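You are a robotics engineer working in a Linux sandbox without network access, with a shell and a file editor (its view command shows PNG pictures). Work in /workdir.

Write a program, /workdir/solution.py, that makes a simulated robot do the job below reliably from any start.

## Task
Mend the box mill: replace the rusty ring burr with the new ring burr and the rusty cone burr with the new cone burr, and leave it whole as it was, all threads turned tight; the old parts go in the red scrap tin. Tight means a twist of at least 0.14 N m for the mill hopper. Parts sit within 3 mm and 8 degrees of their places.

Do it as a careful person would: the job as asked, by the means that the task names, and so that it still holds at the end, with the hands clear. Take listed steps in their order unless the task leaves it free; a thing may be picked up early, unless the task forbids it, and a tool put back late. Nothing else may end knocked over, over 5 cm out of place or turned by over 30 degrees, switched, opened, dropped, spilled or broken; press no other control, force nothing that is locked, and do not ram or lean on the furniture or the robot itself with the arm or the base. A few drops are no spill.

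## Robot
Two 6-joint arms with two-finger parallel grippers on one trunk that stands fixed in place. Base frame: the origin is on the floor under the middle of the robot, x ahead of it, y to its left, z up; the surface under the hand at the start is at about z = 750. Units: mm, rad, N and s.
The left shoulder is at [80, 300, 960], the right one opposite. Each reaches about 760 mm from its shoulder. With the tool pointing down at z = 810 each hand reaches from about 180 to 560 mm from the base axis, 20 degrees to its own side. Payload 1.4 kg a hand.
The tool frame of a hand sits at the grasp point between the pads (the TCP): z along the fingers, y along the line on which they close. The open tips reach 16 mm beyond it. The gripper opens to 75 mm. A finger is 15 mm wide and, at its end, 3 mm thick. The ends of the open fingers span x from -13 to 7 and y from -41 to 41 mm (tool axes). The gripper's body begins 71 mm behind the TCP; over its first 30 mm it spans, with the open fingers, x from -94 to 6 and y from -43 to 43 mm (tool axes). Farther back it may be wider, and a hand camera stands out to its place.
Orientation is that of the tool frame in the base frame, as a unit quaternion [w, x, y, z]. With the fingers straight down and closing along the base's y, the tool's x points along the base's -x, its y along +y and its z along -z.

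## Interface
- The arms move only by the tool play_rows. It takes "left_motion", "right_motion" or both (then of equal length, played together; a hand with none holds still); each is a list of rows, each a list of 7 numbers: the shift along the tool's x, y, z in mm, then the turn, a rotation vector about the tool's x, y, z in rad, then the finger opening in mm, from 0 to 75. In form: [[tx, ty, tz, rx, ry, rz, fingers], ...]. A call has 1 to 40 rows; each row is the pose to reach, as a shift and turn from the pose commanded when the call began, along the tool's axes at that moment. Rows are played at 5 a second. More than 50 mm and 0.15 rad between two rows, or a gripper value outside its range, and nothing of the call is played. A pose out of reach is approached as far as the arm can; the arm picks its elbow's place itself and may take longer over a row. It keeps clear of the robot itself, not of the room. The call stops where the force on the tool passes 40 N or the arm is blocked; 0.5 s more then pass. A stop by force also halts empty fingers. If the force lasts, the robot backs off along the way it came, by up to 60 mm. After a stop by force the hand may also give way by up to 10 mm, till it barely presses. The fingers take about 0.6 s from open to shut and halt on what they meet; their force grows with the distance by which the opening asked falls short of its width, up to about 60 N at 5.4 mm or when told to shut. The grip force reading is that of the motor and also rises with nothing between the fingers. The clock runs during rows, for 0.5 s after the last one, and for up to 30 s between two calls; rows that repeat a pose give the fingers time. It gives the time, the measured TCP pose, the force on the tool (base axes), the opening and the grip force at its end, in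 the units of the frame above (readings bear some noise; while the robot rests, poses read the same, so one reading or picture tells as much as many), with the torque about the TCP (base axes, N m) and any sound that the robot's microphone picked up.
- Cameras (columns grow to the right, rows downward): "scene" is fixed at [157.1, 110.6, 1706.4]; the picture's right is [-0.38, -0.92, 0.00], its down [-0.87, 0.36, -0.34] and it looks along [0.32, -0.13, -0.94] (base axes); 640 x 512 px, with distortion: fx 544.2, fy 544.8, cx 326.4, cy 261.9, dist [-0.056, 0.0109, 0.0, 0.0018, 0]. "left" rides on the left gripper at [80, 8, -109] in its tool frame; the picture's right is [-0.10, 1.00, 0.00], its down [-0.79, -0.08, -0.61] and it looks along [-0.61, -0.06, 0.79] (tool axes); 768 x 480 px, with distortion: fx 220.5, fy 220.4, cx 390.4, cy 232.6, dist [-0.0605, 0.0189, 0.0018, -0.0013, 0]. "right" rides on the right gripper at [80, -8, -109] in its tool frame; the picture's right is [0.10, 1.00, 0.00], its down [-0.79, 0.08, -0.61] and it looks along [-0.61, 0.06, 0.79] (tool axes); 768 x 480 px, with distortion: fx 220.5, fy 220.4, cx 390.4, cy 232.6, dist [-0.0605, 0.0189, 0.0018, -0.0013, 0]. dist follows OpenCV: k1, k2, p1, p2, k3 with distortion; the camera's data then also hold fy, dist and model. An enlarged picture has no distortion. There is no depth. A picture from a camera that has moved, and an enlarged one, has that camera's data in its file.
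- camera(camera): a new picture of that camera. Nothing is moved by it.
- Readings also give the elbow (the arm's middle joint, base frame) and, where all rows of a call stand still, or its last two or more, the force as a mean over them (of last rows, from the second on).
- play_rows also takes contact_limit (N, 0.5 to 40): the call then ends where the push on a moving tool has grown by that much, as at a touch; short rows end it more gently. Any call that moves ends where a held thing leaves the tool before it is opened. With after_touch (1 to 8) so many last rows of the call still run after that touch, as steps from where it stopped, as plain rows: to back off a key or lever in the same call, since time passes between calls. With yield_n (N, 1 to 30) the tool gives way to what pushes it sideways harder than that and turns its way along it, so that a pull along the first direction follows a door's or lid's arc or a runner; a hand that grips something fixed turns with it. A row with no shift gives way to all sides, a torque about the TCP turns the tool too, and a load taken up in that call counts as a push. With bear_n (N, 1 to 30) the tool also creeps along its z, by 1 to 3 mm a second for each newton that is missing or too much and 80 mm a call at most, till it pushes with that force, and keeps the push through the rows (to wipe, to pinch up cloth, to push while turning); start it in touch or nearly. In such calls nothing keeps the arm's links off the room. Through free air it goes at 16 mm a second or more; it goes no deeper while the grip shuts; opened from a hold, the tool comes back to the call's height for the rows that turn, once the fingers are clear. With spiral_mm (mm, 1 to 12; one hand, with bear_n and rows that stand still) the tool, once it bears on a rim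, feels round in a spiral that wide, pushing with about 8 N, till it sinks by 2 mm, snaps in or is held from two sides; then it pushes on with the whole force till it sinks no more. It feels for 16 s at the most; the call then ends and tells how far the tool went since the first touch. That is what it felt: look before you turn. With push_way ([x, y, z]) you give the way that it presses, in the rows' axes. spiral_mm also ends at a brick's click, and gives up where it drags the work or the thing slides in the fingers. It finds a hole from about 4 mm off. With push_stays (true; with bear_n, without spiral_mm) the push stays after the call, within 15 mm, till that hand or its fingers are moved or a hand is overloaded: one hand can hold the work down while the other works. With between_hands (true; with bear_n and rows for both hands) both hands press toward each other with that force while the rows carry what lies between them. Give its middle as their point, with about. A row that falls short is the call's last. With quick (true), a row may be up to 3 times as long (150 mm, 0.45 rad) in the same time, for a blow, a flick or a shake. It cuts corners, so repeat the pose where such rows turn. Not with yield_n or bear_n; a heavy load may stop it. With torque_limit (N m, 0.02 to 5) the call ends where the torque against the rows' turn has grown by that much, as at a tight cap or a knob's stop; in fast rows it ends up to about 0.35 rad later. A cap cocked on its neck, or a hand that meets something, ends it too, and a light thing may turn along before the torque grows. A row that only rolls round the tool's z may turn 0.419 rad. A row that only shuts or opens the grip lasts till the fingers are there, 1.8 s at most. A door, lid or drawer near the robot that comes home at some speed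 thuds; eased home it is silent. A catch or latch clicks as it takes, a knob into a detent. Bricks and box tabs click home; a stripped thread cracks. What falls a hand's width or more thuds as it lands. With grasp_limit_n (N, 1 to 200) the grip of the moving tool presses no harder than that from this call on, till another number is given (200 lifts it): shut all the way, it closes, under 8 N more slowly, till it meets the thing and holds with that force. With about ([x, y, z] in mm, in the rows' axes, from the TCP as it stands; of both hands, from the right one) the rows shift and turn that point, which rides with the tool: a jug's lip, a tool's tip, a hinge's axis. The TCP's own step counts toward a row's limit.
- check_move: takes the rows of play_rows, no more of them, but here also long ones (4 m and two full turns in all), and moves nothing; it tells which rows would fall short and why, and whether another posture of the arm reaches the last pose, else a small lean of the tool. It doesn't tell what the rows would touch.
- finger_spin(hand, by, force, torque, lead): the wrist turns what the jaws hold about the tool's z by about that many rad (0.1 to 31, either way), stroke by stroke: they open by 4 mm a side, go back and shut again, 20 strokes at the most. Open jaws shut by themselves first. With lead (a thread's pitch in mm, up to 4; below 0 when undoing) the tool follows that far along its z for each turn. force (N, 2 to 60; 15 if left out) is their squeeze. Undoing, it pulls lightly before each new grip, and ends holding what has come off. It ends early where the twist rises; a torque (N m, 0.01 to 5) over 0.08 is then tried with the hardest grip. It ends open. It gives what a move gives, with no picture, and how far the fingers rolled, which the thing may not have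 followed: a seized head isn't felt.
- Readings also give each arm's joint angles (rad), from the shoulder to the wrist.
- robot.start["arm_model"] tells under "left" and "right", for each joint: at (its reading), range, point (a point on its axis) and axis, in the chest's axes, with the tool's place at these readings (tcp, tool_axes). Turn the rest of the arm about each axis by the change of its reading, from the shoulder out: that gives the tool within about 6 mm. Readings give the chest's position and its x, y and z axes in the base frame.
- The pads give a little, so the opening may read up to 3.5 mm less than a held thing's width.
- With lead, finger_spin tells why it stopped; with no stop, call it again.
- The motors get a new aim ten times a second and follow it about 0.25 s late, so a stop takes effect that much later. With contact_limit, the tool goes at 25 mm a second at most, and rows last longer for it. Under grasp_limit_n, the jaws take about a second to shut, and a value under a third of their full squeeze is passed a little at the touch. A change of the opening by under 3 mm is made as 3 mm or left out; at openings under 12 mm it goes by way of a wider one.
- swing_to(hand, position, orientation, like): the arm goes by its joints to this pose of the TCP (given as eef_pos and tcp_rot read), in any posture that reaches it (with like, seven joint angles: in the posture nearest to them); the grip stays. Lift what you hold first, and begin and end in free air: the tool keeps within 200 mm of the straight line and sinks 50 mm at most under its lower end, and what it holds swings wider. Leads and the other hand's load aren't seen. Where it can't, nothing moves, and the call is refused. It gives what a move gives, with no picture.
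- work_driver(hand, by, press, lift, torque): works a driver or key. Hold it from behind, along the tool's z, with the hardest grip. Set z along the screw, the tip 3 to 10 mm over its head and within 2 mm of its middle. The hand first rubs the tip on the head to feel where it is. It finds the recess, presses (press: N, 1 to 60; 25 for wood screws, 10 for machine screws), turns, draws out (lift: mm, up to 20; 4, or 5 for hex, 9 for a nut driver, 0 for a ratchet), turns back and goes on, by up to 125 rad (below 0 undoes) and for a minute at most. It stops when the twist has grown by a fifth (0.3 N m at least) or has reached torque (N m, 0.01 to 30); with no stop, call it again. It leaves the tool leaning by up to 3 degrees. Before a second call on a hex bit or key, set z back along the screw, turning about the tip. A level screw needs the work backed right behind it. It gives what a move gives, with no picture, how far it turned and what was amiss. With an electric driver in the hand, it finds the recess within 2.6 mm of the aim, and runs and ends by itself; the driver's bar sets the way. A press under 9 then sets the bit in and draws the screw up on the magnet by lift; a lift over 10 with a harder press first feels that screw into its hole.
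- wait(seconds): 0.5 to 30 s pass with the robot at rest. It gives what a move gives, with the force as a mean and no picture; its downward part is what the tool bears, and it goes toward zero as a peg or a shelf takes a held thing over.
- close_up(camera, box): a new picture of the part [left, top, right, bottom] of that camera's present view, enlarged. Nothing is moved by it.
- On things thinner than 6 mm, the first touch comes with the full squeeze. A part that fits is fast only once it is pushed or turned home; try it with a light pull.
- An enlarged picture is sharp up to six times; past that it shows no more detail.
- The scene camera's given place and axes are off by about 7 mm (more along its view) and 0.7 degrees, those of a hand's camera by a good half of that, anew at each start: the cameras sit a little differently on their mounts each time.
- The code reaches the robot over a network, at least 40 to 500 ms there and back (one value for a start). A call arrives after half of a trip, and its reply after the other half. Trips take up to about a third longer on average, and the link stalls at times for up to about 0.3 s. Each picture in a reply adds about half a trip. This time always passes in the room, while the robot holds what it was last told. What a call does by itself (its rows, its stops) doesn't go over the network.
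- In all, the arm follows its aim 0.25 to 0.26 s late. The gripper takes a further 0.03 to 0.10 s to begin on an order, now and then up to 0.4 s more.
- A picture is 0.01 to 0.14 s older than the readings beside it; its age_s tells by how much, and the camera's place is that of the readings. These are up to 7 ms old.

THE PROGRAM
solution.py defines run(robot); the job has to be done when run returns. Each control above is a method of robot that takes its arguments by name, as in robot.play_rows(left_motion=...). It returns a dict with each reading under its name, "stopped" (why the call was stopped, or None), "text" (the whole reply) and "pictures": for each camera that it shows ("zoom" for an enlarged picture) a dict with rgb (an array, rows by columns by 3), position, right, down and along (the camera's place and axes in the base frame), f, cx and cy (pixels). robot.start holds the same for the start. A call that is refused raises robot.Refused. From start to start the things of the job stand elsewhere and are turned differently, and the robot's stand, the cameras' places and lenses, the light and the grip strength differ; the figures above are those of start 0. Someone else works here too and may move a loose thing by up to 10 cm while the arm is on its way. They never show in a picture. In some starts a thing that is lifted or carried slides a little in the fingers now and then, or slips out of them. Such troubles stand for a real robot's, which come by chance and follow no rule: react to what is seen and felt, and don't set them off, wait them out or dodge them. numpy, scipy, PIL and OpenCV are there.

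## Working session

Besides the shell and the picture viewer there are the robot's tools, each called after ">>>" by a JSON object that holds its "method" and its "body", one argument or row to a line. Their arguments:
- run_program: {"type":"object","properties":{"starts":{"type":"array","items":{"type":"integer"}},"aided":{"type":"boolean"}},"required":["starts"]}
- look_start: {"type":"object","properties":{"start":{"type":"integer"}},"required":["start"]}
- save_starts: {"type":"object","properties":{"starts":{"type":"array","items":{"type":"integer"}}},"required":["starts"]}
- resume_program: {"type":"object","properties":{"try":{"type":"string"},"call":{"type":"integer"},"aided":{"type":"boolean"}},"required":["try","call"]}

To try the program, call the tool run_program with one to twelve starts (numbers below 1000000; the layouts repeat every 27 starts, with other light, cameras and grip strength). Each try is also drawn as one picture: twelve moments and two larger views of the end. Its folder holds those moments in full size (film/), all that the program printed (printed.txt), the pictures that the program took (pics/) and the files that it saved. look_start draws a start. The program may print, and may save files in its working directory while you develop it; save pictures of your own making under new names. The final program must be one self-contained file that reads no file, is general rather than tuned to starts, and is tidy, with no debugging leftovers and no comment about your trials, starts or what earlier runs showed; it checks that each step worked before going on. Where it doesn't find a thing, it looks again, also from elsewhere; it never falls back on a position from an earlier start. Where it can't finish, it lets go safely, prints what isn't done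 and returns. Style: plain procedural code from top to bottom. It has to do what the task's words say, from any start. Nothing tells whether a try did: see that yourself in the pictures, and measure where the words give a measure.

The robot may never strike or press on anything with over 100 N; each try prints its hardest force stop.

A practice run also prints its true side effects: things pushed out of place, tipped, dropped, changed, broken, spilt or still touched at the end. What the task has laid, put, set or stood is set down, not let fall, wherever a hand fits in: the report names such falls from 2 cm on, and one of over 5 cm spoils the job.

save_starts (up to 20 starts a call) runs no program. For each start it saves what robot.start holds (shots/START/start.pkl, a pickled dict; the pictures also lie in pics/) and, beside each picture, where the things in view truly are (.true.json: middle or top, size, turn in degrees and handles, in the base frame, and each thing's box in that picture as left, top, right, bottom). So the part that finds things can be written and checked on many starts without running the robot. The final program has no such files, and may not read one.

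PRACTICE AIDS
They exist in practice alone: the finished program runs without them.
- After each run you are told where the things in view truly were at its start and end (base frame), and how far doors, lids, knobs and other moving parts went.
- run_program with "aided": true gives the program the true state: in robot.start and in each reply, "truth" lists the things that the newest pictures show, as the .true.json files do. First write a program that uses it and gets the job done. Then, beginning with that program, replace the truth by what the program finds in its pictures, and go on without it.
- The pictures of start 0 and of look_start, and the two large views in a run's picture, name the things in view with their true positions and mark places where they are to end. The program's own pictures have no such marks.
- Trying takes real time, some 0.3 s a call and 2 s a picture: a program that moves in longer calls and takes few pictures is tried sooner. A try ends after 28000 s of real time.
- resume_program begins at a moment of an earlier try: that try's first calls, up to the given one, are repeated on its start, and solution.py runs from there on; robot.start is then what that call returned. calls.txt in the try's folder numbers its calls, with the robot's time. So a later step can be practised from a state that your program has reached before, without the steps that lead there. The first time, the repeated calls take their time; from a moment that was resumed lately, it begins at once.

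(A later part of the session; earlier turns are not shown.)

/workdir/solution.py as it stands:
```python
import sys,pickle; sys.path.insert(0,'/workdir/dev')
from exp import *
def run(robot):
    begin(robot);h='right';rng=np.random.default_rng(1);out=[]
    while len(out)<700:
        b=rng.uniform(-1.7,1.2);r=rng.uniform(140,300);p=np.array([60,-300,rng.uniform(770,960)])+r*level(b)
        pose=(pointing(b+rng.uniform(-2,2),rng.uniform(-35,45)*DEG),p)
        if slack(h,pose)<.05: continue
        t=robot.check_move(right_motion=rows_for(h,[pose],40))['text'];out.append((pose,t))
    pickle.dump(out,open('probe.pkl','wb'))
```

```bash
cd /workdir; for r in 009 010 011 016; do d=$(ls -d runs/${r}_*| head -1); echo "=== $d"; cat $d/solution.py; done; cat runs/016_start0/out.txt | cut -c1-200 | head -70
```

```text
=== runs/009_start0
import sys; sys.path.insert(0,'/workdir/dev')
from exp import *
def run(robot):
    robot=Logged(robot);restore(robot,'e2');h='left';M=S['M'];az=bearing(h,M[1])
    R=M[0]@pointing(az-heading(M[0][:,0]),8*DEG);g=(R,apply(M,[0,0,124]))
    free=False
    for k in range(6):
        follow(h,arc(g,M,-1.05));g0=arc(g,M,-1.05)[-1];settle(h,g0)
        set_fingers(h,0,grasp_limit_n=40);show(h,'shut')
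        for j in range(2):
            follow(h,arc(tool(h),M,1.05));show(h,'turn');tr('mill hopper')
            z=tool(h)[1][2];p=tool(h)
            glide(h,shifted(p,8*Z),2,contact_limit=6);show(h,'pull');tr('mill hopper','box mill')
            if tool(h)[1][2]>z+5: free=True;break
            glide(h,p)
        if free: break
        set_fingers(h,75);follow(h,arc(tool(h),M,-1.05))
    if j==1: follow(h,arc(tool(h),M,-1.05))
    for i in range(4): glide(h,shifted(tool(h),16*Z),8);show(h,'up');tr('mill hopper')
    close_up(h,tool(h)[1]-40*Z,70)
    glide(h,shifted(tool(h),20*Z));close_up(h,tool(h)[1]-10*Z,40)
    close_up('scene',tool(h)[1],80)
    spot=np.array([370,420,750.]);R2=rot(Z*(bearing(h,spot)-az))@R
    glide(h,(R2,spot+200*Z));glide(h,(R2,spot+50*Z));show(h,'over')
    glide(h,(R2,spot+20*Z),5,contact_limit=6);show(h,'down');tr('mill hopper')
    set_fingers(h,75);glide(h,shifted(tool(h),170*Z));tr('mill hopper');close_up(h,spot+25*Z,45)
    for a,t in((-1,.4),(1,.2),(0,.6),(0,.1)):
        glide(h,(pointing(az+a,t),M[1]+200*Z));close_up(h,M[1]+80*Z,85);close_up(h,M[1]+110*Z,35)
    keep('e3')
=== runs/010_start0
import sys; sys.path.insert(0,'/workdir/dev')
from exp import *
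def run(robot):
    robot=Logged(robot);restore(robot,'e2');h='left';M=S['M'];az=bearing(h,M[1])
    R=M[0]@pointing(az-heading(M[0][:,0]),8*DEG);g=(R,apply(M,[0,0,124]))
    glide(h,g);settle(h,g)
    set_fingers(h,0,grasp_limit_n=40);show(h,'shut')
    follow(h,arc(tool(h),M,.5));show(h,'turn');tr('mill hopper')
    for i in range(5): glide(h,shifted(tool(h),10*Z),5);show(h,'up');tr('mill hopper','box mill')
    close_up(h,tool(h)[1]-40*Z,70)
    glide(h,shifted(tool(h),20*Z));close_up(h,tool(h)[1]-10*Z,40)
    close_up('scene',tool(h)[1],80)
    spot=np.array([370,420,750.]);R2=rot(Z*(bearing(h,spot)-az))@R
    glide(h,(R2,spot+200*Z));glide(h,(R2,spot+50*Z));show(h,'over')
    glide(h,(R2,spot+20*Z),5,contact_limit=6);show(h,'down');tr('mill hopper')
    set_fingers(h,75);glide(h,shifted(tool(h),170*Z));tr('mill hopper');close_up(h,spot+25*Z,45)
    for a,t in((-1,.4),(1,.2),(0,.6),(0,.1)):
        glide(h,(pointing(az+a,t),M[1]+200*Z));close_up(h,M[1]+80*Z,85);close_up(h,M[1]+110*Z,35)
    keep('e3')
=== runs/011_start0
import sys; sys.path.insert(0,'/workdir/dev')
from exp import *
def run(robot):
    robot=Logged(robot);restore(robot,'e3');h='left';M=S['M'];az=bearing(h,M[1])
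    R=M[0]@pointing(az-heading(M[0][:,0]),8*DEG)
    for name,z,w,spot,hz in(('rusty cone burr',124,35,[330,150,750],39),('rusty ring burr',111,62,[330,220,750],26)):
        g=(R,apply(M,[0,0,z])+2*level(az)*0)
        set_fingers(h,w);glide(h,shifted(g,60*Z));glide(h,g,10);settle(h,g)
        set_fingers(h,0,grasp_limit_n=30);show(h,'shut');tr(name)
        close_up(h,tool(h)[1]-10*Z,35)
        p=tool(h)
        for i in range(1,9): glide(h,shifted(p,10*i*Z),5);show(h,'up');tr(name)
        close_up(h,tool(h)[1]-10*Z,35)
        spot=np.array(spot,float);R2=rot(Z*(bearing(h,spot)-az))@R
        glide(h,(R2,spot+200*Z));glide(h,(R2,spot+(hz+20)*Z));show(h,'over');close_up(h,tool(h)[1]-10*Z,35)
        glide(h,(R2,spot+(hz-8)*Z),5,contact_limit=6);show(h,'down');tr(name)
        set_fingers(h,75);glide(h,shifted(tool(h),40*Z));tr(name);close_up(h,spot+15*Z,30)
        glide(h,shifted(tool(h),130*Z))
    for a,t in((-1,.4),(1,.2),(0,.6),(0,.1)):
        glide(h,(pointing(az+a,t),M[1]+200*Z));close_up(h,M[1]+80*Z,85);close_up(h,M[1]+110*Z,35)
    keep('e4')
=== runs/016_start0
import sys; sys.path.insert(0,'/workdir/dev')
from exp import *
import pickle,time
def run(robot):
    robot=Logged(robot);begin(robot);h='left';out=[]
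    glide(h,shifted(tool(h),60*Z));P=(pointing(0,.15),np.array([400,300,960.]));glide(h,P)
    def rep(t): dbg(t,gap(P,tool(h))*[1,1,1,1e3,1e3,1e3],(joints(h)-joints_for(h,P))*1e3,reading(h,'contact_force'))
    for k in range(3):
        rep('move')
        for i in range(3): act('wait',seconds=.5);rep('  wait')
        for i in range(3): act('play_rows',left_motion=[[0,0,0,0,0,0,75]]);rep('  still')
        P=shifted(P,-10*Z);act('play_rows',left_motion=[[*map(float,P[0].T@(-2*i*Z)),0,0,0,75] for i in range(1,6)])
    for k in range(8):
        P=shifted(P,-5*Z);act('play_rows',left_motion=[[*map(float,P[0].T@(-i*Z)),0,0,0,75] for i in range(1,6)]);rep('down')
    for k in range(8):
        P=shifted(P,-5*Z);act('play_rows',left_motion=[[*map(float,P[0].T@(-min(i,5)*Z)),0,0,0,75] for i in range(1,10)]);rep('down+hold')
move [ 1.5  -0.1   2.9  -1.78 -2.59 -0.27] [  0.     2.93 -14.77   9.25  -1.8    0.  ] [5.3 0.1 1.5]
  wait [ 1.5   0.    2.7  -1.78 -2.59 -0.27] [  0.     2.93 -14.77   9.25  -1.8    0.  ] [ 1.2 -0.6  0.8]
  wait [ 1.5   0.    2.7  -1.78 -2.59 -0.27] [  0.     2.93 -14.77   9.25  -1.8    0.  ] [1.9 1.1 1.1]
  wait [ 1.5   0.    2.7  -1.78 -2.59 -0.27] [  0.     2.93 -14.77   9.25  -1.8    0.  ] [ 1.8 -0.4 -0.3]
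  still [ 1.5   0.    2.7  -1.78 -2.59 -0.27] [  0.     2.93 -14.77   9.25  -1.8    0.  ] [1.2 0.6 1.1]
  still [ 1.4   0.    2.7  -1.78 -2.59 -0.27] [  0.     2.93 -14.77   9.25  -1.8    0.  ] [ 1.5 -0.5  0.8]
  still [ 1.4   0.    2.7  -1.78 -2.59 -0.27] [  0.     2.93 -14.77   9.25  -1.8    0.  ] [1.5 0.7 1.2]
move [ 1.1  -0.2   3.   -1.78 -1.59 -0.27] [  0.     0.81 -12.72  10.31  -1.8    0.  ] [0.9 0.4 1.1]
  wait [ 1.   -0.2   3.   -1.78 -1.59 -0.27] [  0.     0.81 -12.72  10.31  -1.8    0.  ] [ 0.9 -0.7  0.4]
  wait [ 1.   -0.2   3.   -1.78 -1.59 -0.27] [  0.     0.81 -12.72  10.31  -1.8    0.  ] [ 1.6 -0.1  0.4]
  wait [ 1.   -0.2   3.   -1.78 -1.59 -0.27] [  0.     0.81 -12.72  10.31  -1.8    0.  ] [ 1.4 -0.1  0.6]
  still [ 1.   -0.2   3.   -1.78 -1.59 -0.27] [  0.     0.81 -12.72  10.31  -1.8    0.  ] [ 0.9  1.  -0.2]
  still [ 1.   -0.2   3.   -1.78 -1.59 -0.27] [  0.     0.81 -12.72  10.31  -1.8    0.  ] [ 0.1 -0.1  1.6]
  still [ 1.   -0.2   3.   -1.78 -1.59 -0.27] [  0.     0.81 -12.72  10.31  -1.8    0.  ] [1.3 0.1 0.1]
move [ 1.6  -0.1   4.2  -1.78 -7.59 -0.28] [  0.    -2.79 -13.84   9.04  -1.8    0.  ] [1.  0.1 0.8]
  wait [ 1.6  -0.1   4.2  -1.77 -7.59  1.72] [ -2.    -2.79 -13.84   9.04  -1.8    0.  ] [-0.3 -0.1  0.6]
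  wait [ 1.5  -0.1   4.2  -1.77 -7.59  1.72] [ -2.    -2.79 -13.84   9.04  -1.8    0.  ] [0.8 0.1 1. ]
  wait [ 1.5  -0.1   4.1  -1.77 -7.59  1.72] [ -2.    -2.79 -13.84   9.04  -1.8    0.  ] [ 0.8 -0.1  1.1]
  still [ 1.5  -0.1   4.1  -1.77 -7.59  1.72] [ -2.    -2.79 -13.84   9.04  -1.8    0.  ] [ 0.3 -0.5  0.2]
  still [ 1.5  -0.1   4.1  -1.77 -7.59  1.72] [ -2.    -2.79 -13.84   9.04  -1.8    0.  ] [1.3 0.  0.3]
  still [ 1.5  -0.1   4.1  -1.77 -7.59  1.72] [ -2.    -2.79 -13.84   9.04  -1.8    0.  ] [-0.1 -0.5  0.6]
down [ 2.    0.5   4.6  -1.76 -9.6   2.72] [ -3.    -3.9  -14.27   8.58  -1.8    0.  ] [-0.1 -0.7  2.6]
down [ 1.1   0.1   4.7  -1.77 -9.59  1.72] [ -2.    -7.31 -10.91   8.63  -1.8    0.  ] [-1.5  0.2 -0.2]
down [ 0.9  -0.3   4.7  -1.78 -7.59 -0.28] [  0.    -6.08 -13.15  11.63  -1.8    0.  ] [-0.9  0.3 -0.5]
down [ 2.    0.1   4.9  -1.77 -8.59  1.72] [ -2.    -4.19 -13.98   9.58  -1.8    0.  ] [-0.2 -1.1  0.6]
down [ 2.1   0.1   4.8  -1.77 -9.59 -0.28] [  0.    -5.64 -11.42   7.47  -1.8    0.  ] [-0.2  0.5  1.1]
down [  2.2    0.1    5.8   -1.77 -10.59  -0.28] [  0.    -8.44 -13.47  11.32  -1.8    0.  ] [-0.3 -0.2  0. ]
down [  1.8    0.2    5.8   -1.76 -12.59   1.72] [ -2.    -8.58 -13.13   9.12  -1.8    0.  ] [-1.1  0.2  0.3]
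down [  2.7    0.2    5.8   -1.76 -12.59   1.72] [ -2.    -9.05 -12.41   8.87  -1.8    0.  ] [-0.6 -0.5  0.1]
down+hold [ 1.4   0.3   4.8  -1.77 -7.59  1.72] [ -2.    -5.87 -11.3    9.58  -1.8    0.  ] [-2.  -0.2 -0.3]
down+hold [  2.5    0.2    5.5   -1.76 -11.59   1.72] [ -2.    -8.01 -12.82   9.24  -1.8    0.  ] [ 0.2 -0.6  0. ]
down+hold [  2.9   -0.3    5.5   -1.77 -11.59  -0.28] [  0.    -7.49 -12.96   8.86  -1.8    0.  ] [ 0.7 -0.5  0.4]
down+hold [ 2.1   0.1   5.1  -1.77 -8.59 -0.28] [  0.    -7.3  -10.72   9.43  -1.8    0.  ] [ 0.5 -0.3  0.9]
down+hold [ 2.8   0.    5.7  -1.77 -9.59 -0.28] [  0.    -7.44 -13.11  10.96  -1.8    0.  ] [1.  0.  0.9]
down+hold [  3.1    0.2    6.    -1.76 -11.59   1.72] [ -2.    -7.91 -14.13  10.45  -1.8    0.  ] [-0.8 -0.1  1.3]
down+hold [  3.1   -0.2    6.5   -1.77 -11.59  -0.28] [  0.    -8.69 -13.78  10.88  -1.8    0.  ] [-0.3 -0.3  1.7]
down+hold [  2.9    0.     6.4   -1.76 -12.59   1.72] [ -2.   -10.8  -14.06  12.27  -1.8    0.  ] [ 0.3 -0.9  1.1]
```

```bash
cd /workdir; cat runs/014_start0/out.txt | cut -c1-190 | grep -v "^held\|box mill" | head -75
```

```text
see ring 0.66 [-0.09 -0.08 -0.52 -0.15 -0.2   0.  ]
shut [9] t 327.8 p [327.7 220.7 776.1] yaw -16.7 F [-0.8, 0.1, 0.5] T [0.04, 0.0, -0.03] w 40.0 45.3
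mill 0.91 [ 0.81  1.11  0.58 -0.08  0.1   0.27]
OFF (0, 0)
over [18] t 337.5 part in mill [ 0.44  0.21 97.5 ] axis [-0.06 -0.08  0.  ] F [4.9, -1.3, 0.7] T [-0.01, 0.02, 0.0] w 40.0
   [19] play_rows> the left tool went since the first touch: [0.4, -0.4, -1.4]
down [19] t 355.8 part in mill [ 1.38 -0.47 81.1 ] axis [-4.01  0.49  0.  ] F [-4.2, -0.1, 6.8] T [0.01, -0.18, 0.04] w 39.8
     truth rusty ring burr [466.0, 224.0, 845.0] -116.0 0
OFF (1.5, 0)
over [23] t 360.2 part in mill [ 0.74  0.74 96.99] axis [0.04 0.02 0.  ] F [3.6, -0.9, -1.0] T [0.02, 0.07, 0.0] w 39.8
   [24] play_rows> the left tool went since the first touch: [0.1, -1.0, -0.8]
down [24] t 378.6 part in mill [ 3.03 -1.19 89.72] axis [-4.88  0.14  0.  ] F [-5.9, 2.2, 7.7] T [-0.17, -0.14, -0.1] w 39.8
     truth rusty ring burr [468.0, 223.0, 852.0] -115.0 3
OFF (0, -1.5)
over [28] t 382.8 part in mill [ 0.01 -2.29 98.82] axis [ 0.06 -0.23  0.  ] F [8.9, -0.8, -1.5] T [-0.03, 0.12, -0.03] w 39.8
   [29] play_rows> the left tool went since the first touch: [0.0, -0.4, -0.7]
down [29] t 401.2 part in mill [ 0.97 -3.15 81.98] axis [-3.55  0.32  0.  ] F [3.7, 0.9, 9.9] T [-0.2, 0.2, -0.17] w 39.8
     truth rusty ring burr [466.0, 223.0, 845.0] -115.0 0
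OFF (-2.2, 0)
over [33] t 405.5 part in mill [-3.16 -1.31 98.13] axis [-0.19 -0.04  0.  ] F [-4.6, 1.4, -1.2] T [-0.02, 0.06, -0.09] w 39.8
   [34] play_rows> the left tool went since the first touch: [3.6, -0.7, -5.8] | stopped in row 5 (left hand): it sank and bears again, or is held from two sides; the commanded pose is now t
down [34] t 415.4 part in mill [ 3.89 -1.59 85.51] axis [-4.62  1.7   0.  ] F [0.3, -0.3, 0.6] T [-0.03, -0.05, -0.03] w 39.8
     truth rusty ring burr [466.0, 223.0, 849.0] -115.0 10
OFF (0, 3)
over [38] t 419.5 part in mill [ 0.11  3.78 98.81] axis [-0.02 -0.2   0.  ] F [0.1, -0.6, -0.1] T [0.02, 0.04, 0.08] w 39.8
   [39] play_rows> the left tool went since the first touch: [0.6, -0.4, -0.3]
down [39] t 437.3 part in mill [ 3.02  1.65 90.21] axis [-4.5   2.94  0.  ] F [-3.7, -2.9, 7.7] T [0.09, -0.11, 0.05] w 39.8
     truth rusty ring burr [467.0, 225.0, 855.0] -118.0 10
OFF (0, 0)
over [43] t 441.4 part in mill [-4.52  3.5  99.52] axis [ 0.82 -0.97  0.  ] F [1.7, 0.2, -0.9] T [0.05, 0.02, -0.01] w 39.8
   [44] play_rows> the left tool went since the first touch: [2.8, -2.9, -5.8]
down [44] t 459.8 part in mill [ 2.5  -1.3  84.12] axis [-4.99 -0.43  0.  ] F [-0.3, 0.2, 9.2] T [-0.01, -0.15, 0.13] w 39.8
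     truth rusty ring burr [467.0, 223.0, 848.0] -115.0 9
     truth rusty ring burr [466.0, 223.0, 845.0] -115.0 0
mill 0.8 [-0.76 -0.52 -0.91 -0.12 -0.06 -0.02]
     truth rusty ring burr [466.0, 223.0, 845.0] -115.0 0
see cone 0.7 [ 1.53  0.67  1.09 -0.43 -0.56 -0.  ]
shut [55] t 473.6 p [330.8 151.2 789.9] yaw -29.0 F [-2.1, 0.8, -0.1] T [0.0, 0.01, 0.02] w 13.3 48.8
mill 0.91 [ 0.82  0.04  0.46 -0.12  0.18 -0.06]
OFF (0, 0)
over [64] t 482.6 part in mill [  1.71   0.13 155.42] axis [0.06 0.24 0.  ] F [3.3, -1.4, 1.3] T [0.05, 0.06, 0.02] w 13.3
down [65] t 495.2 part in mill [-0.14  0.06 84.31] axis [-0.55  0.37  0.  ] F [1.5, -0.5, 3.2] T [0.05, 0.04, 0.01] w 13.3
     truth rusty cone burr [466.0, 224.0, 852.0] -122.0 1
OFF (1.5, 0)
over [69] t 501.1 part in mill [  2.39   0.47 155.61] axis [0.35 0.19 0.  ] F [3.4, 0.3, 0.3] T [0.01, 0.07, 0.0] w 13.3
down [70] t 513.7 part in mill [ 0.3  -0.4  84.41] axis [-0.36  0.45  0.  ] F [3.6, -1.4, 3.9] T [-0.01, 0.05, -0.01] w 13.3
     truth rusty cone burr [466.0, 223.0, 852.0] -122.0 1
OFF (0, -1.5)
over [74] t 519.7 part in mill [  0.57  -0.77 154.81] axis [-0.18  0.21  0.  ] F [-6.8, 0.9, -3.2] T [-0.02, -0.01, -0.04] w 13.3
down [75] t 532.3 part in mill [-0.26 -0.43 84.52] axis [-0.96  0.35  0.  ] F [2.6, -0.6, 3.6] T [0.08, 0.08, 0.0] w 13.3
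     truth rusty cone burr [466.0, 223.0, 852.0] -122.0 1
OFF (-2.2, 0)
over [79] t 538.1 part in mill [ -1.88   0.15 153.97] axis [0.39 0.33 0.  ] F [3.6, -1.8, 0.2] T [0.03, 0.06, 0.0] w 13.3
   [80] play_rows> the left tool went since the first touch: [2.9, 0.0, -66.7]
down [80] t 553.9 part in mill [-0.41  0.88 84.48] axis [0.75 1.16 0.  ] F [1.7, -1.0, 3.8] T [0.02, 0.05, 0.01] w 13.3
     truth rusty cone burr [466.0, 223.0, 852.0] -123.0 2
OFF (0, 3)
over [84] t 560.0 part in mill [  0.29   4.37 154.09] axis [0.31 0.18 0.  ] F [3.9, 0.2, 0.4] T [0.03, 0.01, 0.02] w 13.3
   [85] play_rows> the left tool went since the first touch: [0.1, -0.6, 0.0]
down [85] t 578.2 part in mill [  0.94   3.25 150.55] axis [-1.95  0.17  0.  ] F [-1.4, 0.2, 10.1] T [0.01, 0.04, 0.02] w 13.3
     truth rusty cone burr [466.0, 227.0, 919.0] -123.0 1
OFF (0, 0)
over [89] t 581.8 part in mill [  0.7    0.18 156.61] axis [0.27 0.26 0.  ] F [4.1, -0.2, 0.4] T [-0.01, 0.02, -0.01] w 13.3
down [90] t 594.5 part in mill [-0.55 -0.82 85.02] axis [-0.48  0.58  0.  ] F [1.9, -0.1, 3.4] T [0.02, 0.07, -0.04] w 13.3
     truth rusty cone burr [466.0, 223.0, 852.0] -122.0 1
     truth rusty cone burr [466.0, 223.0, 852.0] -122.0 0
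mill 0.86 [-0.46 -1.08  0.39  0.08 -0.1  -0.01]
     truth rusty cone burr [466.0, 223.0, 852.0] -122.0 0
KEPT e6 at call 93
```

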